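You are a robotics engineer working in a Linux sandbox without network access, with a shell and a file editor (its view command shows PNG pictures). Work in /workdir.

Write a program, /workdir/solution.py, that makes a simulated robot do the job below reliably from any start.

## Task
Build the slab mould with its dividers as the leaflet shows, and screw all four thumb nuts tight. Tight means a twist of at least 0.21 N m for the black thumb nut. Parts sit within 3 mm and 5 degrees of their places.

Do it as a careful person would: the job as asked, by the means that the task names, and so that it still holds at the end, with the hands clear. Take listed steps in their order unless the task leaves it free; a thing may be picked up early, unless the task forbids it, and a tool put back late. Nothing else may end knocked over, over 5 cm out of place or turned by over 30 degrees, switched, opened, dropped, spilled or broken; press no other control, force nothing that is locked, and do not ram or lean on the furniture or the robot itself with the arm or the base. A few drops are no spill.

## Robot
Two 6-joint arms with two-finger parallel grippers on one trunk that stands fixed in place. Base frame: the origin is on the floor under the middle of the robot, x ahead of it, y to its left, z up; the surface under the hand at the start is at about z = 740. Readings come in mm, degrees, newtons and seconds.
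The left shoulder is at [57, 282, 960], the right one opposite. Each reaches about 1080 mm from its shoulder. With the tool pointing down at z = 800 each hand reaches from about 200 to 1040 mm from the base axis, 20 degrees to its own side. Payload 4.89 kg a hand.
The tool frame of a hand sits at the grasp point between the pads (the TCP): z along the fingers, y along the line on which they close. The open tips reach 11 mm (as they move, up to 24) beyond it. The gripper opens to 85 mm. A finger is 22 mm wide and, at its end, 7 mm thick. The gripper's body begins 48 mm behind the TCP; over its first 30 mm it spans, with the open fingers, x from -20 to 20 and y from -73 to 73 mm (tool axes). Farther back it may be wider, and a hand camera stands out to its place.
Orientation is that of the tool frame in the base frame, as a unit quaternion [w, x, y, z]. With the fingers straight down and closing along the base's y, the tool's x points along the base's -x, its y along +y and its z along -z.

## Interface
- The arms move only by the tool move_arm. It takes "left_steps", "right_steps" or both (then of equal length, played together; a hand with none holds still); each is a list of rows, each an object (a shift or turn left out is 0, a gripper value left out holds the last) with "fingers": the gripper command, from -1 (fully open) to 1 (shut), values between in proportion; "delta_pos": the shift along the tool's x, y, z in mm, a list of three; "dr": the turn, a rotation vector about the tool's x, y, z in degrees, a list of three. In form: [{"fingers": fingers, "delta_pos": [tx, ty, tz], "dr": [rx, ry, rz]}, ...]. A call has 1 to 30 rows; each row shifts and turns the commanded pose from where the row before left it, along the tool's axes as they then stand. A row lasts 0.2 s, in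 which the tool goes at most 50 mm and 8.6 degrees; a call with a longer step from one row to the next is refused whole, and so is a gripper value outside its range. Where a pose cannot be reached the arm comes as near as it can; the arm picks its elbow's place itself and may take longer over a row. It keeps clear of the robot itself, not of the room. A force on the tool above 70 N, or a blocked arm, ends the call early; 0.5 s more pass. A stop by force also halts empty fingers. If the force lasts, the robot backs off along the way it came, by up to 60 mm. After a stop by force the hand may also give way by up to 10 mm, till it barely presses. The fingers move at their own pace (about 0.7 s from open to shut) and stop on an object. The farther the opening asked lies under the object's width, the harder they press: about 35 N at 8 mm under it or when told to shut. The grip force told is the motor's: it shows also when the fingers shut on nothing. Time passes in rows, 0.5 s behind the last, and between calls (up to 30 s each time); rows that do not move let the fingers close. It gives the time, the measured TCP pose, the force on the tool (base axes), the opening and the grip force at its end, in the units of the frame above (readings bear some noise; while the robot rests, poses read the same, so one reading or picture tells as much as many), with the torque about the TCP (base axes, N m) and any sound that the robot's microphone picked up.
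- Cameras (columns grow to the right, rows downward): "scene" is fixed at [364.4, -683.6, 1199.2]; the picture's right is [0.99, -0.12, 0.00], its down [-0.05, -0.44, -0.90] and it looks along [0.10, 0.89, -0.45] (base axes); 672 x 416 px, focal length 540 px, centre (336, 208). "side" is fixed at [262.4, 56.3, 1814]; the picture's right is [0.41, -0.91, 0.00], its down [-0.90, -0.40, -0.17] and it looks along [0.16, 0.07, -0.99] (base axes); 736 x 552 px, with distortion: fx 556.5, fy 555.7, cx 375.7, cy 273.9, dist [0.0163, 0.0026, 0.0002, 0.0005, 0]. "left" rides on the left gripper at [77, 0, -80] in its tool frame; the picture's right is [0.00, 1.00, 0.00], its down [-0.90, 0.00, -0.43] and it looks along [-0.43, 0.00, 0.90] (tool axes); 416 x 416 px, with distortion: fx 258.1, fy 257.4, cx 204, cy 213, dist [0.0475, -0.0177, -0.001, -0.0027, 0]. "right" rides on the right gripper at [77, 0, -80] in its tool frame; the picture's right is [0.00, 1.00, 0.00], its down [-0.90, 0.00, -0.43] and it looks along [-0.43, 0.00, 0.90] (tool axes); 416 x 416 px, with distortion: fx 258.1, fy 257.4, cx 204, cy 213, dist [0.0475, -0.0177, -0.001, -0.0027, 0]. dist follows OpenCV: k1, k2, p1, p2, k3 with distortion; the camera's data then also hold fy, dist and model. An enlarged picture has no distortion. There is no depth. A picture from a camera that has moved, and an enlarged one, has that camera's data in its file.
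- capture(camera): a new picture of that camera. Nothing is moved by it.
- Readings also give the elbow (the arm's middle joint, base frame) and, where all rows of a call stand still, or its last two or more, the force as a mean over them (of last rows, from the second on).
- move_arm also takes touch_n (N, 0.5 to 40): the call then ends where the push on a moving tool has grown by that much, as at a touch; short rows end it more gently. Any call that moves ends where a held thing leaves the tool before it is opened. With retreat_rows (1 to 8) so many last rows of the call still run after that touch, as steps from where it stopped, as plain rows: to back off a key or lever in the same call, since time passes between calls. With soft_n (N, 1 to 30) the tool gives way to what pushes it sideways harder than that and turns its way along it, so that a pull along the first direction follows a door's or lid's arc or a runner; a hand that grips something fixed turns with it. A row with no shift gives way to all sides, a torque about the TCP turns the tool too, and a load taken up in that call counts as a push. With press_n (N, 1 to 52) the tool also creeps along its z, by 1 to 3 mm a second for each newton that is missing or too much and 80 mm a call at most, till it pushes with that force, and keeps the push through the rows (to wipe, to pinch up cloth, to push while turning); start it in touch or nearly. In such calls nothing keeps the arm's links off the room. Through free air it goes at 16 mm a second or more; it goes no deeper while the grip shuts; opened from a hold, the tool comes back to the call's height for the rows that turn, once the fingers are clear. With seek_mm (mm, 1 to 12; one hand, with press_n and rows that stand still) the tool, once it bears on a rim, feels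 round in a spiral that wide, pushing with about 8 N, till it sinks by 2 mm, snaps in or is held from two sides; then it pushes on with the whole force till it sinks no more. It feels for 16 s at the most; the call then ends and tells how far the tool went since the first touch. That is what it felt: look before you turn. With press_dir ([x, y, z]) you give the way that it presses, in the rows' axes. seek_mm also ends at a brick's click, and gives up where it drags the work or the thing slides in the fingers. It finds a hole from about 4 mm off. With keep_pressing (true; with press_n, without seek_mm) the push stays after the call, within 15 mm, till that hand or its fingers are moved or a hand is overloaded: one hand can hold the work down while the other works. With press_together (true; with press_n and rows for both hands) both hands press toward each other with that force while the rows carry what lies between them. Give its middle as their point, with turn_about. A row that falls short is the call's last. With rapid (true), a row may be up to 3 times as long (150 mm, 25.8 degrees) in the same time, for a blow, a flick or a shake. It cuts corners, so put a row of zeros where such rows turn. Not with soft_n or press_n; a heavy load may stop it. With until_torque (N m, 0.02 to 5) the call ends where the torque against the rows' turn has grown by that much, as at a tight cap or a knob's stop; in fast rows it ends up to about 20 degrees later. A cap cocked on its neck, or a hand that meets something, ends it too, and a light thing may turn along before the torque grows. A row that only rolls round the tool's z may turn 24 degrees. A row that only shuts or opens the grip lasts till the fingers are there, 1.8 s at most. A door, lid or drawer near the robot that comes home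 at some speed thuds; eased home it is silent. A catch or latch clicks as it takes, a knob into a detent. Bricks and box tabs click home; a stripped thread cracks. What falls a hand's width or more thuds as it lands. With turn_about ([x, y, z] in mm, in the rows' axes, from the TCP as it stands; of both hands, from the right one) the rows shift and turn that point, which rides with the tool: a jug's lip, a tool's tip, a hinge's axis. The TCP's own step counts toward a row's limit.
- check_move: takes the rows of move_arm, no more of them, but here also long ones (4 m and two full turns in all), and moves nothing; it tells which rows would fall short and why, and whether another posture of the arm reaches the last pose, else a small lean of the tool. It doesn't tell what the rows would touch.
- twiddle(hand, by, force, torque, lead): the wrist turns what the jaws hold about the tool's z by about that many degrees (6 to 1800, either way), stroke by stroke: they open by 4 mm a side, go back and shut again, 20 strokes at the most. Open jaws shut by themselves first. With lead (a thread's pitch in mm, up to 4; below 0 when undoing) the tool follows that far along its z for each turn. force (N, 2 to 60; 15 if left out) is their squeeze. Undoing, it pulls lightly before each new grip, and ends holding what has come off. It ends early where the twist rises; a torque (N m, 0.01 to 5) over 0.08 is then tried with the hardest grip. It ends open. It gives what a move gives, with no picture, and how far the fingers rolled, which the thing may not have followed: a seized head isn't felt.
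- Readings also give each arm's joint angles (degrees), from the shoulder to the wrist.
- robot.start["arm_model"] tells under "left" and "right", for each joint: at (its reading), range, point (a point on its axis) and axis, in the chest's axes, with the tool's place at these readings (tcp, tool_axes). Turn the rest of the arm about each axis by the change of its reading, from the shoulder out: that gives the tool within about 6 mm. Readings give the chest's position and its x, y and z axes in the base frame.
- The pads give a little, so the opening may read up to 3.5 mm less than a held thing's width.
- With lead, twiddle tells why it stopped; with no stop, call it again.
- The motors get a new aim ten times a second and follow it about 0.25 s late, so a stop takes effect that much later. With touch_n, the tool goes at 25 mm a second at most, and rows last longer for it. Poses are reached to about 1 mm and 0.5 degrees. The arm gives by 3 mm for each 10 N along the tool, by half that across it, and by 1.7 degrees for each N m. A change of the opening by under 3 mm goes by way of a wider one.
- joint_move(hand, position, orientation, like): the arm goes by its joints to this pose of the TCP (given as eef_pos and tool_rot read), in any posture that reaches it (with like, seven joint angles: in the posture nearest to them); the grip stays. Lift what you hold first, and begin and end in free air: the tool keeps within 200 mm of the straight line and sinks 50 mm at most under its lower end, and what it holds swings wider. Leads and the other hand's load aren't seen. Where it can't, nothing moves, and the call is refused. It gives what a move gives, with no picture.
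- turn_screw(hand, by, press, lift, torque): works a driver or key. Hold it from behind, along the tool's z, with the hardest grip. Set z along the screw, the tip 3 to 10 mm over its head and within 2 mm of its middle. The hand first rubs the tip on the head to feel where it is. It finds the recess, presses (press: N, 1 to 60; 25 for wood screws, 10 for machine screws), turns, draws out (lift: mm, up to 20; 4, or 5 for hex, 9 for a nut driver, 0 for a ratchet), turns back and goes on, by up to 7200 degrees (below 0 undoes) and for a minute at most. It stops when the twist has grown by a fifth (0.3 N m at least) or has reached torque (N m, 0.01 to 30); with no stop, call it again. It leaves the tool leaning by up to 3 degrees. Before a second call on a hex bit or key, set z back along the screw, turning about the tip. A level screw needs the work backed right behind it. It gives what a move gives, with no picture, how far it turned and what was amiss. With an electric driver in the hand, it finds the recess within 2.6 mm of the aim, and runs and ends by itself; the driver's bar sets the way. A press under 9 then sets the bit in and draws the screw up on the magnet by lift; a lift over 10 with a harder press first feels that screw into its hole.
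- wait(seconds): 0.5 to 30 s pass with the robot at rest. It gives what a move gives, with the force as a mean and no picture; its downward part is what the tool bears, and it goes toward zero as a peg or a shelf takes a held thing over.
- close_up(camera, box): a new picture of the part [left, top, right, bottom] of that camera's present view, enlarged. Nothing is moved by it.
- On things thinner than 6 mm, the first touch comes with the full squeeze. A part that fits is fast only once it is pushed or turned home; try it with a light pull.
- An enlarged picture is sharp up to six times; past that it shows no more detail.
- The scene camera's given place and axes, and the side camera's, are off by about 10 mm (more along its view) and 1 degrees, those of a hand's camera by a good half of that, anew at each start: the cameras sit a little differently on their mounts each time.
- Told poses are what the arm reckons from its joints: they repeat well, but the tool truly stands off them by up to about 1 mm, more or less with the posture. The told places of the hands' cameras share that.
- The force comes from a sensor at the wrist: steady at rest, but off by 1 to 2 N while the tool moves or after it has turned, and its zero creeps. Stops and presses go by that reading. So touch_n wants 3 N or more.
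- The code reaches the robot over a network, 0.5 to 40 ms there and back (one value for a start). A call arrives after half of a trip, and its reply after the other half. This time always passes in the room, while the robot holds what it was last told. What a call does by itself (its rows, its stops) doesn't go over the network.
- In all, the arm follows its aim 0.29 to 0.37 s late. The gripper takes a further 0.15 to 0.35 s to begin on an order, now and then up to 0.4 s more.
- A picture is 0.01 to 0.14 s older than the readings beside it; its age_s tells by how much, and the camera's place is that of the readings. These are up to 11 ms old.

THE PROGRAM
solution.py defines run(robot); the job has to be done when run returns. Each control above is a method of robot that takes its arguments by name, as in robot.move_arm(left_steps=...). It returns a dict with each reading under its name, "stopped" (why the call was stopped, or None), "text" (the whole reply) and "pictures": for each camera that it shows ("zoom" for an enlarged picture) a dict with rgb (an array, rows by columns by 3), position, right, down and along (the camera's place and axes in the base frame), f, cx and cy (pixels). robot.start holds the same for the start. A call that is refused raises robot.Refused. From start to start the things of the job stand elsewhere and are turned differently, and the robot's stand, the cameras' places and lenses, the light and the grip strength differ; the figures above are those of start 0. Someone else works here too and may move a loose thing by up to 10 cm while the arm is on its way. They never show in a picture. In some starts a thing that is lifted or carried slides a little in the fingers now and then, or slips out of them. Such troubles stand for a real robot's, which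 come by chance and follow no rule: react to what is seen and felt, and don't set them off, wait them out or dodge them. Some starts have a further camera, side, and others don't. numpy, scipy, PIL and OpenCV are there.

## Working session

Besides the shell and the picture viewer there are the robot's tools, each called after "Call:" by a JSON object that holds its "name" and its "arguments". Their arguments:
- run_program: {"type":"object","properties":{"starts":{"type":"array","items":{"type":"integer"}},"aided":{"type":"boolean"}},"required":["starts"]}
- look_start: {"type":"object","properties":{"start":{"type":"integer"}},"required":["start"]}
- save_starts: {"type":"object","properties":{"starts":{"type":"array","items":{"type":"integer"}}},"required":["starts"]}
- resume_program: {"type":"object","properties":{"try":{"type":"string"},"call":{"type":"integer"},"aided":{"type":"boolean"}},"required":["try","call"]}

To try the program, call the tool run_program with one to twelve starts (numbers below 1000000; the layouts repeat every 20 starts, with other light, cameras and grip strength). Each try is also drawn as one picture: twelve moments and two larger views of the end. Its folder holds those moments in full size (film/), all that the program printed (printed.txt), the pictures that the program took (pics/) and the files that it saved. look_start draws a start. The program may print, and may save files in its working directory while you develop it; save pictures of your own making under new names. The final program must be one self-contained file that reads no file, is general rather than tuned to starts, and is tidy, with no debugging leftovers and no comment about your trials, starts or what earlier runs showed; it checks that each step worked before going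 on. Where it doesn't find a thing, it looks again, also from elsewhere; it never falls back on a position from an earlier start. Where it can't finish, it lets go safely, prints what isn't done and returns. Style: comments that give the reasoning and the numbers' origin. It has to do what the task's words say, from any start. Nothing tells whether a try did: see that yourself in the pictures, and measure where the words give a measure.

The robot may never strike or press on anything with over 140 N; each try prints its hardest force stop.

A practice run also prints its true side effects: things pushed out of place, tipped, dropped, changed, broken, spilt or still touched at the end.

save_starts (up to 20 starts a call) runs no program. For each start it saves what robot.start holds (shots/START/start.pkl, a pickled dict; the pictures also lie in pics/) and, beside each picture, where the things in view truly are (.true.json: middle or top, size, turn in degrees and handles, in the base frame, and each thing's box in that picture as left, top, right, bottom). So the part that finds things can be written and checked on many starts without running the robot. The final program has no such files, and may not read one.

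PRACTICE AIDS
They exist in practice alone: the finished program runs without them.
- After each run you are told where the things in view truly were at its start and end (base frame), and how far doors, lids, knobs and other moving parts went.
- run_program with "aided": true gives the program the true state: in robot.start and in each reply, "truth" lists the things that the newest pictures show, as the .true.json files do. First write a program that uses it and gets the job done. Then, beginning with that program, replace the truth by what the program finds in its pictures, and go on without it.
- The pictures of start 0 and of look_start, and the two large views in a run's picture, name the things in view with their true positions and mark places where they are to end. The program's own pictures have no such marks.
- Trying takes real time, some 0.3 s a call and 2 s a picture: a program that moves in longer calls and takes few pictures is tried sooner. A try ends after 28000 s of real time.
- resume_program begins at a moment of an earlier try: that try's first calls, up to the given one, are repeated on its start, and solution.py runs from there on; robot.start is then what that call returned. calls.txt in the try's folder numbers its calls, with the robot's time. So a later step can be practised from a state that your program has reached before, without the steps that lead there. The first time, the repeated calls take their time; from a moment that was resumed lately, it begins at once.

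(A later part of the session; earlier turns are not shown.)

```bash
cd /workdir && cat src/a_geometry.py src/b_kit.py
```

```text
"""Builds the slab mould as its leaflet shows and screws the four thumb nuts tight.

Order of the leaflet: long walls over the studs (grooves inward), short walls into those
grooves (their own grooves inward), long dividers (slots up), short dividers (slots down),
battens over the studs, thumb nuts.

The fits have about a millimetre of play, so all is measured with the hand cameras. Each is
first calibrated on the base's purple liner. A part is then measured in the fingers and its
seat on the mould with the same camera, so that the errors that remain mostly cancel.

Lengths are in mm, angles in degrees. A pose is a 4 x 4 matrix. A part's frame has its origin
in the middle of its top face, x along it and z up; grooves open toward +y.
"""
import itertools
import math

import cv2
import numpy as np
from scipy.optimize import least_squares
from scipy.spatial.transform import Rotation


class Trouble(Exception):
    """A step did not work; the caller may try it another way."""


class Slipped(Trouble):
    """A part has left the fingers, and may lie anywhere."""


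class GiveUp(Exception):
    """There is no further way to try."""


# ---------------------------------------------------------------------------- geometry

def pose(x=0.0, y=0.0, z=0.0, yaw=0.0, pitch=0.0, roll=0.0):
    frame = np.eye(4)
    frame[:3, :3] = Rotation.from_euler("ZYX", [yaw, pitch, roll], degrees=True).as_matrix()
    frame[:3, 3] = x, y, z
    return frame


def angles(frame):
    """Yaw, pitch and roll, as pose() takes them."""
    return Rotation.from_matrix(frame[:3, :3]).as_euler("ZYX", degrees=True)


def yaw_of(frame):
    return math.degrees(math.atan2(frame[1, 0], frame[0, 0]))


def wrap(angle, period=360.0):
    return (angle + period / 2) % period - period / 2


def inv(frame):
    return np.linalg.inv(frame)


def apply(frame, points):
    return np.asarray(points, float) @ frame[:3, :3].T + frame[:3, 3]


def nudge(step):
    """The pose for a shift (mm) and a rotation vector (degrees), given as six numbers."""
    frame = np.eye(4)
    frame[:3, :3] = Rotation.from_rotvec(step[3:], degrees=True).as_matrix()
    frame[:3, 3] = step[:3]
    return frame


def at_height(frame, z):
    frame = frame.copy()
    frame[2, 3] = z
    return frame


def raised(frame, by):
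    return at_height(frame, frame[2, 3] + by)


def backed(frame, by):
    """The pose, moved along its own z."""
    return frame @ pose(z=by)


def shifted(frame, x=0.0, y=0.0):
    """The pose, moved along the base's axes."""
    return pose(x, y) @ frame


def apart(a, b):
    """The level distance between two poses."""
    return float(np.linalg.norm(a[:2, 3] - b[:2, 3]))


# ---------------------------------------------------------------------------- the kit
# Sizes are as measured in close-ups of the parts. The mould's frame has its origin in the
# middle of the liner's surface, x along the long walls and z up.

BASE_SIZE = (296.0, 204.0)
LINER_OVER_TABLE = 17.0
STUD_X, STUD_Y, STUD_TOP = 132.0, 89.0, 67.0
STUD_SHOULDER = 55.0        # where the thread ends and the wider shank begins
THREAD_PITCH = 1.25
WALL_TOP = 45.0
SHORT_WALL_X = 115.5        # middle of the long walls' 16.2 mm grooves
LONG_DIVIDER_Y = 27.0       # middle of the short walls' 5.2 mm grooves
SHORT_DIVIDER_X = (-66.0, -22.0, 22.0, 66.0)    # the long dividers' 5.2 mm slots
DIVIDER_TOP = 62.0          # their slots are half as deep
CHAMFER = 1.5               # on the dividers' corners and slot mouths


def edge(start, end, z=0.0):
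    """Rows of (x, y, z, outward normal x, y) along an edge that has the part on its left.

    Short edges get as many as 8 points, since they alone fix a part's place along its length.
    """
    start, end = np.array(start, float), np.array(end, float)
    length = np.linalg.norm(end - start)
    way = (end - start) / length
    margin = min(1.5, 0.3 * length)     # corners are rounded
    steps = np.linspace(margin, length - margin, max(8, int(length / 1.5)))
    return np.array([[*(start + s * way), z, way[1], -way[0]] for s in steps])


def circle(x, radius, hole=False, count=36):
    turn = np.linspace(0, 2 * math.pi, count, endpoint=False)
    rim = np.c_[np.cos(turn), np.sin(turn)]
    return np.c_[rim * radius + [x, 0], np.zeros(count), -rim if hole else rim]


def bar(length, width, notches=(), notch_width=0.0, notch_depth=0.0):
    """The outline of a rectangle with notches in its +y side."""
    x, y = length / 2, width / 2
    corners = [(-x, y), (-x, -y), (x, -y), (x, y)]
    for middle in sorted(notches, reverse=True):
        right, left = middle + notch_width / 2, middle - notch_width / 2
        corners += [(right, y), (right, y - notch_depth), (left, y - notch_depth), (left, y)]
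    return np.vstack([edge(a, b) for a, b in zip(corners, corners[1:] + corners[:1])])


def divider_top(length):
    """The outline of a 4 mm sheet's top edge, within its bevels; its ends show at the foot of their chamfers."""
    outline = bar(length, 3.7)
    outline[np.abs(outline[:, 3]) > 0.5, 2] = -CHAMFER
    return outline


def rim_side(start, end, radius):
    """The two sides of a round stretch of a nut that lies on its rim."""
    return np.vstack([edge((start, -radius), (end, -radius), -14.5), edge((end, radius), (start, radius), -14.5)])


def rim_end(x, radius):
    """The upper half of one of that nut's end faces."""
    turn = np.linspace(0.5, math.pi - 0.5, 16)
    return np.array([(x, radius * math.cos(a), radius * math.sin(a) - 14.5, np.sign(x), 0) for a in turn])


class Kind:
    """A kind of part.

    rest: the height of its top over the table where it waits. grip_depth: how far the
    fingertips go down its sides. landmark: how far from its middle a groove, hole or end lies;
    seen from straight above, that tells its place whatever its exact height. perch: the height
    in the mould of what it can stand on, when its turn has come, to be gripped anew.
    """

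    def __init__(self, name, size, outline, rest, grip_depth, landmark=0.0, grooved=False, perch=None):
        self.name, self.outline, self.rest, self.grooved = name, outline, rest, grooved
        self.length, self.width, self.height = size
        self.grip_depth, self.landmark, self.perch = grip_depth, landmark, perch
        self.opening = self.width + 8       # the battens lie as little as 19 mm apart
        self.upright, self.fallen = self, None

    def may_fall(self, slots=(), slots_up=True):
        """Adds the shape that the part has when it lies on its side, with its top edge toward +y."""
        outline = bar(self.length, self.height, slots, 5.2, self.height / 2)
        outline[:, [0, 1, 3, 4]] *= 1 if slots_up else -1
        # At that grip depth the gripper's links still pass over a wall that stands beside it.
        self.fallen = Kind("fallen " + self.name, (self.length, self.height, self.width), outline,
                           rest=self.width, grip_depth=9)
        self.fallen.upright = self


LONG_WALL = Kind("long wall", (292, 20, 45),
                 np.vstack([bar(292, 20, (-SHORT_WALL_X, SHORT_WALL_X), 16.2, 5),
                            circle(-STUD_X, 4.8, True), circle(STUD_X, 4.8, True)]),
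                 rest=45, grip_depth=32, landmark=SHORT_WALL_X, grooved=True, perch=0.0)
SHORT_WALL = Kind("short wall", (167, 15, 45), bar(167, 15, (-LONG_DIVIDER_Y, LONG_DIVIDER_Y), 5.2, 4),
                  rest=45, grip_depth=32, landmark=75.5, grooved=True, perch=0.0)
LONG_DIVIDER = Kind("long divider", (223, 4, 62), divider_top(223), rest=74, grip_depth=28, landmark=103.5)
SHORT_DIVIDER = Kind("short divider", (157, 4, 62), divider_top(157), rest=74, grip_depth=28, landmark=70.5)
BATTEN = Kind("batten", (204, 28, 14),
              np.vstack([bar(204, 28), circle(-STUD_Y, 4.9, True), circle(STUD_Y, 4.9, True)]),
              rest=14, grip_depth=11, landmark=STUD_Y, perch=DIVIDER_TOP)
NUT = Kind("thumb nut", (29, 29, 18), np.vstack([circle(0, 13.5, count=60), circle(0, 4.3, True)]),
           rest=18, grip_depth=12, perch=WALL_TOP + BATTEN.height)
LINER_OUTLINE = bar(214, 156)
# A nut that was dropped may lie with its boss up, or on its rim; there its frame has its origin
# over the middle of the knob, and the boss toward -x.
NUT_BOSS_UP = Kind("upturned thumb nut", (29, 29, 18),
                   np.vstack([circle(0, 13.5, count=60) - [0, 0, 5, 0, 0], circle(0, 8.5), circle(0, 4.3, True)]),
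                   rest=18, grip_depth=17)
NUT_ON_RIM = Kind("thumb nut on its rim", (18, 29, 29),
                  np.vstack([rim_side(-5.5, 5.5, 14.5), rim_side(-11, -7, 9), rim_end(6.5, 13.5), rim_end(-11.5, 8.5)]),
                  rest=29, grip_depth=22)
NUT_BOSS_UP.upright = NUT_ON_RIM.upright = NUT
LONG_WALL.may_fall()
SHORT_WALL.may_fall()
LONG_DIVIDER.may_fall(SHORT_DIVIDER_X)
SHORT_DIVIDER.may_fall((-LONG_DIVIDER_Y, LONG_DIVIDER_Y), slots_up=False)
```

```bash
cd /workdir && cat src/c_vision.py src/d_fit.py
```

```text
# ---------------------------------------------------------------------------- pictures

TABLE_COLOUR = np.array([80.0, 98.0, 114.0])    # the table's blue at an average exposure


class View:
    """An undistorted picture, with the camera's told pose and the error of its mount."""

    def __init__(self, picture, mount, gains):
        self.rgb = (picture["rgb"] * gains).astype(np.float32)
        axes = np.stack([picture["right"], picture["down"], picture["along"]], axis=1)
        self.told = np.eye(4)
        self.told[:3, :3] = Rotation.from_matrix(axes).as_matrix()
        self.told[:3, 3] = picture["position"]
        self.mount = mount
        self.focal = picture["f"]
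        # The told centre counts from the picture's corner, arrays from the first pixel's middle.
        self.centre = np.array([picture["cx"], picture["cy"]]) - 0.5

    @property
    def camera(self):
        return self.told @ self.mount

    def slopes(self, points):
        """The points' directions from the camera, as right and down over along."""
        local = apply(inv(self.camera), points)
        return local[..., :2] / np.maximum(local[..., 2:], 1e-3)

    def colours(self, points):
        """The colours seen at a two-dimensional array of points; NaN outside the picture."""
        pixels = (self.slopes(points) * self.focal + self.centre).astype(np.float32)
        return cv2.remap(self.rgb, pixels[..., 0], pixels[..., 1], cv2.INTER_LINEAR,
                         borderMode=cv2.BORDER_CONSTANT, borderValue=(np.nan,) * 3)


def white_balance(rgb, otherwise):
    """Factors that undo a picture's exposure and colour cast, going by the table's blue."""
    pixels = rgb.reshape(-1, 3).astype(float)
    red, green, blue = pixels.T
    table = (blue > 1.15 * red) & (blue > 1.05 * green) & (green > 1.05 * red) & (green > 35)
    return TABLE_COLOUR / np.median(pixels[table], axis=0) if table.mean() > 0.1 else otherwise


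def ramp(value, low, high):
    return np.clip((value - low) / (high - low), 0, 1)


def likeness(rgb, what):
    """How much each colour is that of a kind's top face, of the liner or of the table.

    Hue picks the material. Brightness then sets a top face apart from the sides under it,
    which get about two thirds of its light.
    """
    red, green, blue = np.moveaxis(np.nan_to_num(rgb) + 1.0, -1, 0)
    wood = ramp(red / blue, 1.2, 1.4)
    what = what.upright if isinstance(what, Kind) else what
    if what == "table":
        return ramp(blue / red, 1.15, 1.3) * ramp(blue / green, 1.0, 1.08) * ramp(green / red, 1.0, 1.1)
    if what in ("liner", "shaded liner"):
        lit = ramp(green, 50, 80) if what == "liner" else ramp(green, 18, 30)
        return ramp(red / green, 1.02, 1.1) * ramp(blue / green, 1.08, 1.18) * lit
    if what is LONG_WALL:
        return wood * ramp(green / red, 0.73, 0.79) * red / 210
    if what is SHORT_WALL:
        return wood * ramp(green / red, 0.82, 0.77) * red / 210
    if what is BATTEN:
        return ramp(red / blue, 1.1, 1.3) * ramp(green / red, 0.86, 0.8) * ramp(red, 215, 180) * ramp(red, 60, 110)
    if what is SHORT_DIVIDER:
        return ramp(green / red, 1.2, 1.4) * ramp(green / blue, 0.92, 0.98) * green / 200
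    low, high = np.minimum(np.minimum(red, green), blue), np.maximum(np.maximum(red, green), blue)
    if what is LONG_DIVIDER or what == "white":
        return ramp(low / high, 0.75, 0.85) * low / 220
    return np.maximum(ramp(low / high, 0.76, 0.86) * ramp(high, 150, 120), ramp(high, 40, 28)) * (high > 1)


class Plan:
    """A map of one level plane, stitched from views; each spot from the view most overhead."""

    def __init__(self, views, z, low, high, cell):
        self.z, self.low, self.cell = z, np.array(low, float), cell
        x, y = np.meshgrid(np.arange(low[0], high[0], cell), np.arange(low[1], high[1], cell))
        self.points = np.stack([x, y, np.full_like(x, z)], axis=-1)
        self.rgb = np.full(self.points.shape, np.nan, np.float32)
        nearest = np.full(x.shape, np.inf)
        for view in views:
            rgb = view.colours(self.points)
            right, down = np.moveaxis(view.slopes(self.points), -1, 0)
            # The open fingers fill the picture's lower corners, the palm its lower edge.
            clear = ((down < 0.08) | (np.abs(right) < 0.26)) & (down < 0.68)
            offset = np.linalg.norm(self.points[..., :2] - view.camera[:2, 3], axis=-1)
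            better = clear & np.isfinite(rgb[..., 0]) & (offset < nearest)
            self.rgb[better], nearest[better] = rgb[better], offset[better]

    def likeness(self, what):
        return likeness(self.rgb, what).astype(np.float32)

    def _disc(self, width):
        return cv2.getStructuringElement(cv2.MORPH_ELLIPSE, (int(width / self.cell) | 1,) * 2)

    def _patches(self, what, solid):
        """A mask of the patches of a colour that are at least `solid` wide."""
        return cv2.morphologyEx((self.likeness(what) > 0.6).astype(np.uint8), cv2.MORPH_OPEN, self._disc(solid))

    def _hull(self, patches, margin):
        mask = np.zeros_like(patches)
        if patches.any():
            cv2.fillConvexPoly(mask, cv2.convexHull(cv2.findNonZero(patches)), 1)
        return cv2.dilate(mask, self._disc(2 * margin)) > 0

    def table(self, margin):
        """A mask of the table's blue top with all that stands on it, and a margin round it."""
        return self._hull(self._patches("table", 10), margin)

    def leaflet(self):
        """A mask of the leaflet: the largest group of broad white patches over the table."""
        patches = self._patches("white", 20) * self.table(0)
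        if patches.any():
            count, labels = cv2.connectedComponents(cv2.dilate(patches, self._disc(70)))
            patches *= labels == np.bincount(labels[patches > 0], minlength=count).argmax()
        return self._hull(patches, 8)

    def liner(self):
        """The liner's pose, from the rectangle round its purple; None if none has its size."""
        # Dividers cut the liner into shaded fields, up to 30 mm apart as seen.
        for colour, bridge in (("liner", 4), ("liner", 30), ("shaded liner", 30)):
            size = int(bridge / self.cell) | 1
            joined = cv2.morphologyEx(self._patches(colour, 6), cv2.MORPH_CLOSE, np.ones((size, size), np.uint8))
            for contour in cv2.findContours(joined, cv2.RETR_EXTERNAL, cv2.CHAIN_APPROX_SIMPLE)[0]:
                middle, sides, turn = cv2.minAreaRect(contour)
                if abs(max(sides) * self.cell - 214) < 18 and abs(min(sides) * self.cell - 156) < 15:
                    turn += 0 if sides[0] > sides[1] else 90
                    return pose(*(self.low + np.array(middle) * self.cell), self.z, turn % 180)
        return None

    def find(self, kind, allowed):
        """(score, pose) of the things of a kind that stand within a mask, the best first."""
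        strength = self.likeness(kind) * allowed
        score, turn = self._discs(strength) if kind is NUT else self._bars(strength, kind)
        found = []
        while score.max() > 0.25 and len(found) < 6:
            best = np.unravel_index(score.argmax(), score.shape)
            place = pose(*self.points[best], turn[best])
            found.append((float(score[best]), place))
            local = np.abs(apply(inv(place), self.points))
            score[(local[..., 0] < kind.length * 0.8) & (local[..., 1] < kind.width / 2 + 18)] = 0
        return found

    def _discs(self, strength):
        """Per spot: a nut-sized disc's likeness less that of the ring round it."""
        half = int(26 / self.cell)
        radius = np.hypot(*np.mgrid[-half:half + 1, -half:half + 1]) * self.cell
        disc, ring = radius < 13, (radius > 19) & (radius < 26)
        kernel = (disc / disc.sum() - 1.5 * ring / ring.sum()).astype(np.float32)
        return cv2.filter2D(strength, -1, kernel), np.zeros_like(strength)

    def _bars(self, strength, kind):
        """Per spot: the score and turn of the bar that fits best.

        A bar has its colour in all four quarters of its length, a broad one in three strips of
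        each, and less of it beyond both sides and both ends.
        """
        score, turns = np.zeros_like(strength), np.zeros_like(strength)
        rows, columns = np.nonzero(strength > 0.3)
        if len(rows) < 20:
            return score, turns
        middle, radius = cv2.minEnclosingCircle(np.c_[columns, rows].astype(np.float32))
        size = int(2 * radius + 40 / self.cell)
        length, width, band = kind.length / self.cell, kind.width / self.cell, 4 / self.cell
        strips = (-0.33, 0, 0.33) if kind.width > 40 else (0,)

        def mean(image, long, wide, *offsets):
            blurred = cv2.blur(image, (int(long) | 1, int(wide) | 1))
            return [np.roll(blurred, (round(dy), round(dx)), (0, 1)) for dx, dy in offsets]

        for turn in np.arange(0, 180, 1.0 if kind.width < 10 else 2.0):
            warp = cv2.getRotationMatrix2D(middle, turn, 1.0)
            warp[:, 2] += size / 2 - np.array(middle)
            image = cv2.warpAffine(strength, warp, (size, size))
            quarters = mean(image, 0.23 * length, 0.7 * width / len(strips),
                            *[(x * length, y * width) for x in (-0.36, -0.12, 0.12, 0.36) for y in strips])
            inside = np.minimum.reduce(quarters)
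            sides = mean(image, 0.9 * length, band, (0, width / 2 + band), (0, -width / 2 - band))
            ends = mean(image, band, 0.7 * width, (length / 2 + 1.5 * band, 0), (-length / 2 - 1.5 * band, 0))
            around = sides + ends
            fit = (inside - sum(around) / 4) * (np.maximum.reduce(around) < 0.9 * inside)
            fit = cv2.warpAffine(fit, warp, strength.shape[::-1], flags=cv2.INTER_LINEAR | cv2.WARP_INVERSE_MAP)
            turns[fit > score] = turn
            score = np.maximum(score, fit)
        return score, turns


# ---------------------------------------------------------------------------- fitting outlines

# Which of a pose's six numbers (shift x, y, z; turn about x, y, z) a fit may change.
SHIFT, LEVEL, LEVEL_AND_HEIGHT, IN_FINGERS = (0, 1), (0, 1, 5), (0, 1, 2, 5), (0, 1, 2, 4, 5)


class Edges:
    """What one view shows across an outline, `reach` to either side of each of its points.

    strength tells, per point and offset, how sharply the colour leaves that of the top face.
    That colour is known by `what` the thing is; with `local`, it is taken from just inside each point.
    """

    def __init__(self, view, frame, outline, what, reach, local):
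        points = apply(frame, outline[:, :3])
        camera = view.camera[:3, 3]
        self.pixel = float(np.median(np.linalg.norm(points - camera, axis=1))) / view.focal
        step = max(self.pixel / 2, reach / 80)
        blur = max(1.2 * self.pixel, step)
        count = int((reach + 3 * blur) / step) + 1
        self.offsets = np.arange(-count, count + 1) * step
        normals = outline[:, 3:] @ frame[:3, :2].T
        lines = points[:, None] + self.offsets[:, None] * normals[:, None]
        sideways = np.cross(normals, frame[:3, 2])[:, None]
        rgb = np.mean([view.colours(lines + s * sideways) for s in (-0.3, 0, 0.3)], axis=0)
        seen = np.isfinite(rgb[:, np.abs(self.offsets) < 4 * blur]).all(axis=(1, 2))
        self.outline, rgb = outline[seen], rgb[seen]
        self.rays = (points[seen] - camera) @ frame[:3, :3]
        self.strength = np.zeros(rgb.shape[:2], np.float32)
        if seen.any():
            like = likeness(rgb, what)
            if local:
                own = rgb[:, self.offsets < -reach].mean(axis=1, keepdims=True)
            else:
                own = np.median(np.nan_to_num(rgb[like >= 0.9 * np.percentile(like, 95)]), axis=0)
            # The difference saturates, so that the top's own edge beats stronger ones beyond it.
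            away = 130 * np.tanh(np.linalg.norm(rgb - own, axis=-1) / 130)
            # A chamfer is lit otherwise than the top, so its foot is told by the hue alone.
            chamfered = self.outline[:, 2] < 0
            away[chamfered] = -130 * ramp(like[chamfered], 0, 0.45)
            away = cv2.GaussianBlur(away, (6 * int(blur / step) + 3, 1), blur / step)
            self.strength = np.nan_to_num(np.gradient(away, axis=1)) * (2.5 * blur / step)     # a step's height
            self.strength[:, np.abs(self.offsets) > reach] = 0

    def levers(self):
        """How far each edge point seems to move along its normal, per mm and degree of the part."""
        normals = self.outline[:, 3:]
        parallax = -np.sum(normals * self.rays[:, :2], axis=1) / self.rays[:, 2]
        shift = np.c_[normals, parallax]
        return np.c_[shift, np.radians(np.cross(self.outline[:, :3], shift))]

    def peaks(self):
        """Each point's strongest edge: its offset, and whether it stands out from the grain."""
        rows = np.arange(len(self.strength))
        best = 1 + self.strength[:, 1:-1].argmax(axis=1)
        before, peak, after = (self.strength[rows, best + k] for k in (-1, 0, 1))
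        between = 0.5 * (after - before) / np.maximum(2 * peak - before - after, 1e-6)
        return self.offsets[best] + between * (self.offsets[1] - self.offsets[0]), peak > 12


def vote(edges, search, turns):
    """The level shift and turn, within `search` mm, that lays the outline on the most edges."""
    cell = search / 12
    span = max(np.abs(e.outline[:, :2]).max() for e in edges)
    grid = np.arange(-12, 13) * cell
    steps = np.array(list(itertools.product(grid, grid, np.degrees(grid[::2] / span) if turns else [0.0])))
    votes = np.zeros(len(steps))
    for e in edges:
        step = e.offsets[1] - e.offsets[0]
        strength = cv2.dilate(np.maximum(e.strength, 0), np.ones((1, int(cell / step) | 1), np.uint8))
        strength += cv2.blur(strength, (int(2 * cell / step) | 1, 1))
        index = np.rint((steps @ e.levers()[:, LEVEL].T - e.offsets[0]) / step).astype(int)
        votes += strength[np.arange(len(strength)), np.clip(index, 0, len(e.offsets) - 1)].sum(axis=1)
    x, y, turn = steps[votes.argmax()]
    return pose(x, y, yaw=turn)


class Fit:
    """The pose at which an outline lies on the edges that the views show.

    With `search`, the guess may be off by that many mm. matches holds, per view, the outline's
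    rows that found their edge and that edge's offsets. along and across are the shares that
    did so, of the points in view that fix the part's x and its y.
    """

    def __init__(self, views, frame, outline, what, free, search=0.0, reach=1.5):
        self.pose, self.matches, self.along, self.across = frame, [], 0.0, 0.0

        def measure(distance, local=False):
            found = [(view, Edges(view, self.pose, outline, what, distance, local)) for view in views]
            return [(view, e) for view, e in found if len(e.outline)]

        if search:
            edges = [e for _, e in measure(1.3 * search)]
            if not edges:
                return
            self.pose = self.pose @ vote(edges, search, 5 in free)
        for distance, local in ((reach, False), (reach, False), (max(0.9, reach / 2), True), (max(0.7, reach / 3), True)):
            found = measure(distance, local)
            if not found:
                return
            levers = np.vstack([e.levers()[:, free] for _, e in found])
            # Bevels make a top face look a little narrower all round; that is fitted as well.
            levers = np.c_[levers, np.ones(len(levers))]
            offsets, clear = map(np.concatenate, zip(*[e.peaks() for _, e in found]))
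            pixel = np.concatenate([np.full(len(e.outline), e.pixel) for _, e in found])
            slack = 0.15 + 0.3 * pixel      # rounded edges, and the picture's resolution
            step = np.zeros(len(free) + 1)
            firmness = np.diag([0.5] * len(free) + [1e6 if 2 in free else 30.0])
            for spread in (6, 4, 2, 1, 1, 1):
                weight = clear / slack ** 2 / (1 + ((offsets - levers @ step) / (spread * slack)) ** 2) ** 2
                normal = levers.T @ (levers * weight[:, None]) + firmness
                step = np.linalg.solve(normal, levers.T @ (weight * offsets))
            full = np.zeros(6)
            full[list(free)] = step[:-1]
            self.growth = step[-1]  #DEV
            before, self.pose = self.pose, self.pose @ nudge(full)
        good = clear & (np.abs(offsets - levers @ step) < 2.5 * slack)
        rows = np.vstack([e.outline for _, e in found])
        lengthwise = np.abs(rows[:, 3]) > 0.7
        self.along = good[lengthwise].sum() / max(lengthwise.sum(), 6)
        self.across = good[~lengthwise].sum() / max(np.sum(~lengthwise), 6)
        spots = apply(before, rows[:, :3] + offsets[:, None] * np.c_[rows[:, 3:], np.zeros(len(rows))])
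        owner = np.concatenate([np.full(len(e.outline), k) for k, (_, e) in enumerate(found)])
        self.matches = [(view, rows[good & (owner == k)], spots[good & (owner == k)])
                        for k, (view, _) in enumerate(found)]

    def sure(self, share=0.5):
        return min(self.along, self.across) >= share

    def __str__(self):  #DEV
        return f"{show(self.pose)} along {self.along:.2f} across {self.across:.2f} g {getattr(self, 'growth', 0):.2f}"  #DEV


def find_stud(view, frame, search):
    """The middle of a stud's tip, within `search` mm of a pose; None if there is none.

    The tip is a mirror, of any grey. It is told by being a flat of one colour, 6 mm across,
    with other colours all round it: those of its chamfer.
    """
    cell, half = 0.1, int(10 * search) + 50
    y, x = np.mgrid[-half:half + 1, -half:half + 1] * cell
    rgb = np.nan_to_num(view.colours(apply(frame, np.stack([x, y, 0 * x], axis=-1))))
    rgb = cv2.GaussianBlur(rgb, (0, 0), 1.0)
    disc = (np.hypot(*np.mgrid[-28:29, -28:29]) * cell < 2.75).astype(np.float32)
    mean = cv2.filter2D(rgb, -1, disc / disc.sum())
    spread = np.sqrt(np.maximum(cv2.filter2D(rgb ** 2, -1, disc / disc.sum()) - mean ** 2, 0).sum(axis=-1))
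    rim = [np.roll(rgb, (round(radius * math.sin(turn)), round(radius * math.cos(turn))), (0, 1))
           for turn in np.linspace(0, 2 * math.pi, 24, endpoint=False) for radius in (33, 45)]
    contrast = np.mean([np.tanh(np.linalg.norm(colour - mean, axis=-1) / 25) for colour in rim], axis=0)
    grey = mean.min(axis=-1) > 0.75 * mean.max(axis=-1)
    score = cv2.GaussianBlur(contrast - spread / 30, (0, 0), 1.0) * grey * (np.hypot(x, y) < search)
    best = np.unravel_index(score.argmax(), score.shape)
    note(f"   stud score {score[best]:.2f} contrast {contrast[best]:.2f} spread {spread[best]:.1f}")  #DEV
    return apply(frame, [x[best], y[best], 0]) if score[best] > 0.55 else None


def near(outline, point, radius):
    return outline[np.linalg.norm(outline[:, :2] - point[:2], axis=1) < radius]


def solve_mount(sightings, mount, liner):
    """The camera mount's error and the liner's pose that best explain all sightings of it.

    A sighting is (told camera pose, outline rows, their directions in the camera's frame).
    """
    def misses(values):
        result = []
        for told, rows, rays in sightings:
            camera = inv(liner @ pose(*values[6:])) @ told @ nudge(values[:6])
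            rays = rays @ camera[:3, :3].T
            hits = camera[:3, 3] - rays * (camera[2, 3] / rays[:, 2:])
            result.append(np.sum((hits[:, :2] - rows[:, :2]) * rows[:, 3:], axis=1))
        # The mount is off by some 6 mm and 0.6 degrees. While views are few, this keeps the arm's
        # own small errors, which all the points of a view share, from being put down to it.
        return np.concatenate(result + [0.2 * values[:6] / [6, 6, 6, 0.6, 0.6, 0.6]] * 100)

    first = np.r_[mount[:3, 3], Rotation.from_matrix(mount[:3, :3]).as_rotvec(degrees=True), np.zeros(4)]
    solution = least_squares(misses, first, loss="soft_l1", f_scale=0.4)
    return nudge(solution.x[:6]), liner @ pose(*solution.x[6:]), float(np.median(np.abs(solution.fun)))
```

```bash
cd /workdir && cat src/e_hand.py
```

```text
# ---------------------------------------------------------------------------- the hands
# A hand's frame is its tool frame turned so that z points up from the fingers: it equals the
# base's axes when the fingers point down and the camera is on the robot's side.

TOOL_AXES = np.diag([-1.0, 1.0, -1.0])
CAMERA_ON_HAND = np.array([[0, 0.9028, 0.4301, -77], [1, 0, 0, 0], [0, 0.4301, -0.9028, 80], [0, 0, 0, 1]])
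CAMERA_LEAN = 25.5          # pitching the hand by this much makes its camera look straight down
PICTURE_SIZE = 416
FULL_GAP = 85.0
TIP_REACH = 24.0            # of the fingertips beyond the TCP, at small openings
WRIST_HEIGHT = 242.0        # of the wrist over the TCP, from the arm's model
WRIST_OFFSET = 127.0        # of the wrist from the arm's plane, from the arm's model
SENSOR_HEIGHT = 138.0       # over the TCP: the lever at which the force's creep shows in the torque
FORCE_CREEP = 2.0           # N, at the most, within the minute after a tare


def tip_reach(gap):
    """The fingers swing on links: their tips reach 24 mm beyond the TCP when shut, 11 mm when open."""
    return TIP_REACH - 13 * (gap / FULL_GAP) ** 2


def gripper_outline(gap):
    """Points on the gripper's flanks, in the hand's frame, as measured in a picture from the side."""
    heights = np.arange(0, 96, 1.5)     # over the fingertips
    flank = np.interp(heights, [0, 7, 37, 44, 60, 95], np.r_[gap / 2 + np.array([7, 13, 13, 32, 37]), 67])
    return np.array([(x * (11 if z < 37 else 18), side * y, z - TIP_REACH)
                     for y, z in zip(flank, heights) for side in (-1, 1) for x in (-1, -0.5, 0, 0.5, 1)])


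class Hand:
    def __init__(self, robot, side):
        self.robot, self.side = robot, side
        self.outward = 1 if side == "left" else -1
        self.axis = np.array(robot.start["chest position"]) + robot.start["arm_model"][side]["point"][0]
        self.mount, self.gains = np.eye(4), np.ones(3)
        self.held = None
        self.liner_height = None    # as this hand sees it, once its camera is calibrated
        self._read(robot.start)
        self.aim = self.pose        # the commanded pose, which the rows of a call start from

    def _read(self, reply):
        w, x, y, z = reply[self.side + "_tool_rot"]
        self.pose = np.eye(4)
        self.pose[:3, :3] = Rotation.from_quat([x, y, z, w]).as_matrix() @ TOOL_AXES
        self.pose[:3, 3] = reply[self.side + "_eef_pos"]
        self.gap = reply[self.side + "_finger_gap"]
        self.force = np.array(reply[self.side + "_force"])
        self.torque = np.array(reply[self.side + "_wrist_torque"])
        self.reply = reply

    @property
    def lens(self):
        """The camera's place in the hand's frame."""
        return (CAMERA_ON_HAND @ self.mount)[:3, 3]

    def stretch(self, goal):
        """The level distance from the arm's axis to its wrist; its links allow up to 900 mm."""
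        return float(np.linalg.norm(apply(goal, [0, 0, WRIST_HEIGHT])[:2] - self.axis[:2]))

    def heading(self, goal):
        """The yaw that puts the last joint in the middle of its range of 170 degrees either way."""
        dx, dy = goal[:2, 3] - self.axis[:2]
        return math.degrees(math.atan2(dy, dx) + self.outward * math.asin(min(1.0, WRIST_OFFSET / math.hypot(dx, dy))))

    def can_roll_to(self, goal, spare=15):
        return abs(wrap(yaw_of(goal) - self.heading(goal))) < 170 - spare

    def can_go(self, *goals):
        """Whether the arm gets through these poses without meeting the robot itself."""
        path = []
        for goal in goals:
            path += self.line(path[-1] if path else self.aim, goal, speed=250, turn=45, eased=False)
        return "every row is in reach" in self.robot.check_move(**{self.side + "_steps": self._rows(path)})["text"]

    def has_lost(self, held):
        """Fingers that are told to shut close up when the part leaves them."""
        return self.gap < held.kind.width / 2 or "left the tool" in (self.reply["stopped"] or "")

    def _rows(self, path):
        rows = []
        for here, there in zip([self.aim] + path, path):
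            step = inv(here) @ there
            turn = Rotation.from_matrix(step[:3, :3]).as_rotvec(degrees=True)
            rows.append({"delta_pos": (TOOL_AXES @ step[:3, 3]).tolist(), "dr": (TOOL_AXES @ turn).tolist()})
        return rows

    def follow(self, path, still=2, gap=None, **options):
        """Moves through poses, a row each, and rests for `still` rows. False if it was stopped."""
        rows = self._rows(path) + [{"delta_pos": [0, 0, 0]} for _ in range(still)]
        if gap is not None:
            rows[0]["fingers"] = 1 - 2 * gap / FULL_GAP
        for first in range(0, len(rows), 30):
            self._read(self.robot.move_arm(**{self.side + "_steps": rows[first:first + 30]}, **options))
            if self.reply["stopped"]:
                note("stopped:", self.reply["stopped"])  #DEV
                self.aim = self.pose
            if self.held is not None and self.has_lost(self.held):
                lost, self.held = self.held, None
                raise Slipped(f"the {lost.kind.name} has slipped out of the fingers")
            if self.reply["stopped"]:
                return False
        self.aim = path[-1] if path else self.aim
        return True

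    def line(self, start, goal, speed=45.0, turn=8.0, eased=True):
        """Poses from start to goal, `speed` mm or `turn` degrees a row, within the last joint's range."""
        def numbers(frame):
            yaw, pitch, roll = angles(frame)
            return np.r_[frame[:3, 3], self.heading(frame) + wrap(yaw - self.heading(frame)), pitch, roll]

        first, last = numbers(start), numbers(goal)
        rows = max(np.linalg.norm(last[:3] - first[:3]) / speed, np.abs(last[3:] - first[3:]).sum() / turn)
        steps = np.ones(max(1, math.ceil(rows)))
        if eased and rows > 0.4:
            steps = np.r_[0.3, 0.6, steps[1:], 0.6, 0.3]
        return [pose(*(first + share * (last - first))) for share in np.cumsum(steps) / steps.sum()]

    def go(self, *goals, speed=45.0, gap=None):
        """Moves through free air, by straight lines; raises Trouble if it does not get there."""
        path = []
        for goal in goals:
            path += self.line(path[-1] if path else self.aim, goal, speed)
        if not self.follow(path, gap=gap):
            raise Trouble(f"the {self.side} arm was stopped on its way: {self.reply['stopped']}")
        # Poses are reached to 1 mm and half a degree; more shows that the aim was lost track of.
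        for retry in (True, False):
            miss = inv(goals[-1]) @ self.pose
            if np.linalg.norm(miss[:3, 3]) < 1.8 and np.abs(angles(miss)).max() < 0.8:
                return
            note("missed by", show(miss))  #DEV
            self.aim = self.pose
            if retry and np.linalg.norm(miss[:3, 3]) < 12:
                self.follow(self.line(self.aim, goals[-1], speed))
            elif np.linalg.norm(miss[:3, 3]) > 4:
                raise Trouble(f"the {self.side} arm cannot reach {np.round(goals[-1][:3, 3])}")

    def travel(self, goal, over, gap=None):
        """Goes to a pose by a way that keeps the TCP at least as high as `over` while it moves level."""
        goals = [goal]
        if apart(self.aim, goal) > 8 or abs(yaw_of(self.aim) - yaw_of(goal)) > 8:
            goals = [at_height(self.aim, over)] if self.aim[2, 3] < over - 1 else []
            goals += [at_height(goal, over), goal] if goal[2, 3] < over - 1 else [goal]
        self.go(*goals, gap=gap)

    def align(self, goal, points, tolerance):
        """Goes to a pose so that points that ride with the hand are within tolerance, level.

        The arm aims in steps of 1 mm and half a degree, on a grid that lies differently after
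        each larger move. So the hand backs off and comes in again until the rest is small.
        """
        for attempt in range(9):
            miss = np.abs(apply(inv(goal) @ self.pose, points) - points)[:, :2].max()
            if miss < tolerance + 0.04 * attempt:
                note("  align", attempt, f"{miss:.2f}")  #DEV
                return
            # Part of each miss is taken as an error in the reckoned aim, the rest as the grid's.
            error = inv(self.aim) @ self.pose
            self.aim = self.aim @ pose(*(0.4 * np.r_[error[:3, 3], angles(error)]))
            self.follow([goal @ pose(1.5, 1.5, 4, yaw=2.0), goal])

    def feel(self, goal, speed, touch):
        """Goes toward a pose, `speed` mm a row, till the push has grown by `touch` newtons. True if it did."""
        return not self.follow(self.line(self.aim, goal, speed, eased=False), still=0, touch_n=touch)

    def feel_down(self, to_z, speed, touch=4.0):
        return self.feel(at_height(self.aim, to_z), speed, touch)

    def tare(self):
        """Takes the force and torque in free air as zero.

        After a turn of the wrist the sensor reads up to 6 N off, until a call that feels for a
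        touch; so such a call comes first.
        """
        self.follow([raised(self.aim, 0.2)], still=0, touch_n=20)
        self.follow([], still=3)
        self.zero = self.force, self.torque

    def load(self, depth):
        """The force and the torque about the TCP since tare(), in the hand's axes, of a touch `depth` under the TCP.

        The force's zero creeps, while the torque about the sensor stays true. That torque gives
        the force along y. Along x, a push under one end adds to it, so there it only tells what
        share of the reading to believe.
        """
        axes, sensor = self.pose[:3, :3], np.array([0, 0, SENSOR_HEIGHT / 1000])
        force, torque = (self.force - self.zero[0]) @ axes, (self.torque - self.zero[1]) @ axes
        about_sensor = torque - np.cross(sensor, force)
        by_torque = np.array([-about_sensor[1], about_sensor[0]]) * 1000 / (SENSOR_HEIGHT + depth)
        force[0] -= np.clip(force[0] - np.median([0, force[0], by_torque[0]]), -FORCE_CREEP, FORCE_CREEP)
        force[1] = by_torque[1]
        return force, about_sensor + np.cross(sensor, force)

    def open_to(self, gap):
        self._read(self.robot.move_arm(**{self.side + "_steps": [{"fingers": 1 - 2 * gap / FULL_GAP}]}))

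    def twiddle(self, by, torque):
        """Screws a nut down, stroke by stroke. Gives the degrees turned and whether that twist was reached."""
        self._read(self.robot.twiddle(hand=self.side, by=by, force=15, torque=torque, lead=THREAD_PITCH))
        self.aim = self.pose
        return self.reply["fingers rolled"], "rose to the torque" in (self.reply["stopped"] or "")

    def _picture(self, box):
        r = self.robot.close_up(camera=self.side, box=box)  #DEV
        v = View(r["pictures"]["zoom"], self.mount, self.gains)  #DEV
        d = v.told @ inv(CAMERA_ON_HAND)  #DEV
        if _CFG.get("told"): note("  told", self.side, show(self.pose), np.round(d[:3, 3] - self.pose[:3, 3], 2), show(inv(self.pose) @ d), np.round(np.array(r[self.side + "_eef_pos"]) - self.pose[:3, 3], 2) if self.side + "_eef_pos" in r else "")  #DEV
        return r["pictures"]["zoom"]  #DEV
        return self.robot.close_up(camera=self.side, box=box)["pictures"]["zoom"]

    def look(self):
        """The whole picture. It is asked for as an enlargement, since these have no distortion."""
        picture = self._picture([0, 0, PICTURE_SIZE, PICTURE_SIZE])
        self.gains = white_balance(picture["rgb"], self.gains)
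        return View(picture, self.mount, self.gains)

    def zoom(self, points, margin):
        """An enlarged picture of the points, with a margin in mm round them."""
        lens = self.robot.start["pictures"][self.side]
        local = apply(inv(self.pose @ CAMERA_ON_HAND @ self.mount), np.atleast_2d(points))
        depth = np.maximum(local[:, 2:], 20.0)
        slopes = local[:, :2] / depth
        slopes *= 1 + lens["dist"][0] * np.sum(slopes ** 2, axis=1, keepdims=True)
        pixels, rim = slopes * lens["f"] + [lens["cx"], lens["cy"]], margin * lens["f"] / depth
        low = np.clip((pixels - rim).min(axis=0), 0, PICTURE_SIZE)
        high = np.clip((pixels + rim).max(axis=0), 0, PICTURE_SIZE)
        # Enlargements are sharp up to six times.
        size = math.ceil(min(max(np.max(high - low), PICTURE_SIZE / 6), PICTURE_SIZE))
        left, top = (int(c) for c in np.clip((low + high - size) / 2, 0, PICTURE_SIZE - size))
        return View(self._picture([left, top, left + size, top + size]), self.mount, self.gains)

    def over(self, point, height, yaw=0.0, pitch=0.0, ahead=0.0, aside=0.0):
        """The hand's pose with its camera `height` over a point, which lies `ahead` and `aside` of it."""
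        goal = pose(*point, yaw) @ pose(-ahead, -aside, height, pitch=pitch)
        return goal @ pose(*-self.lens)
```

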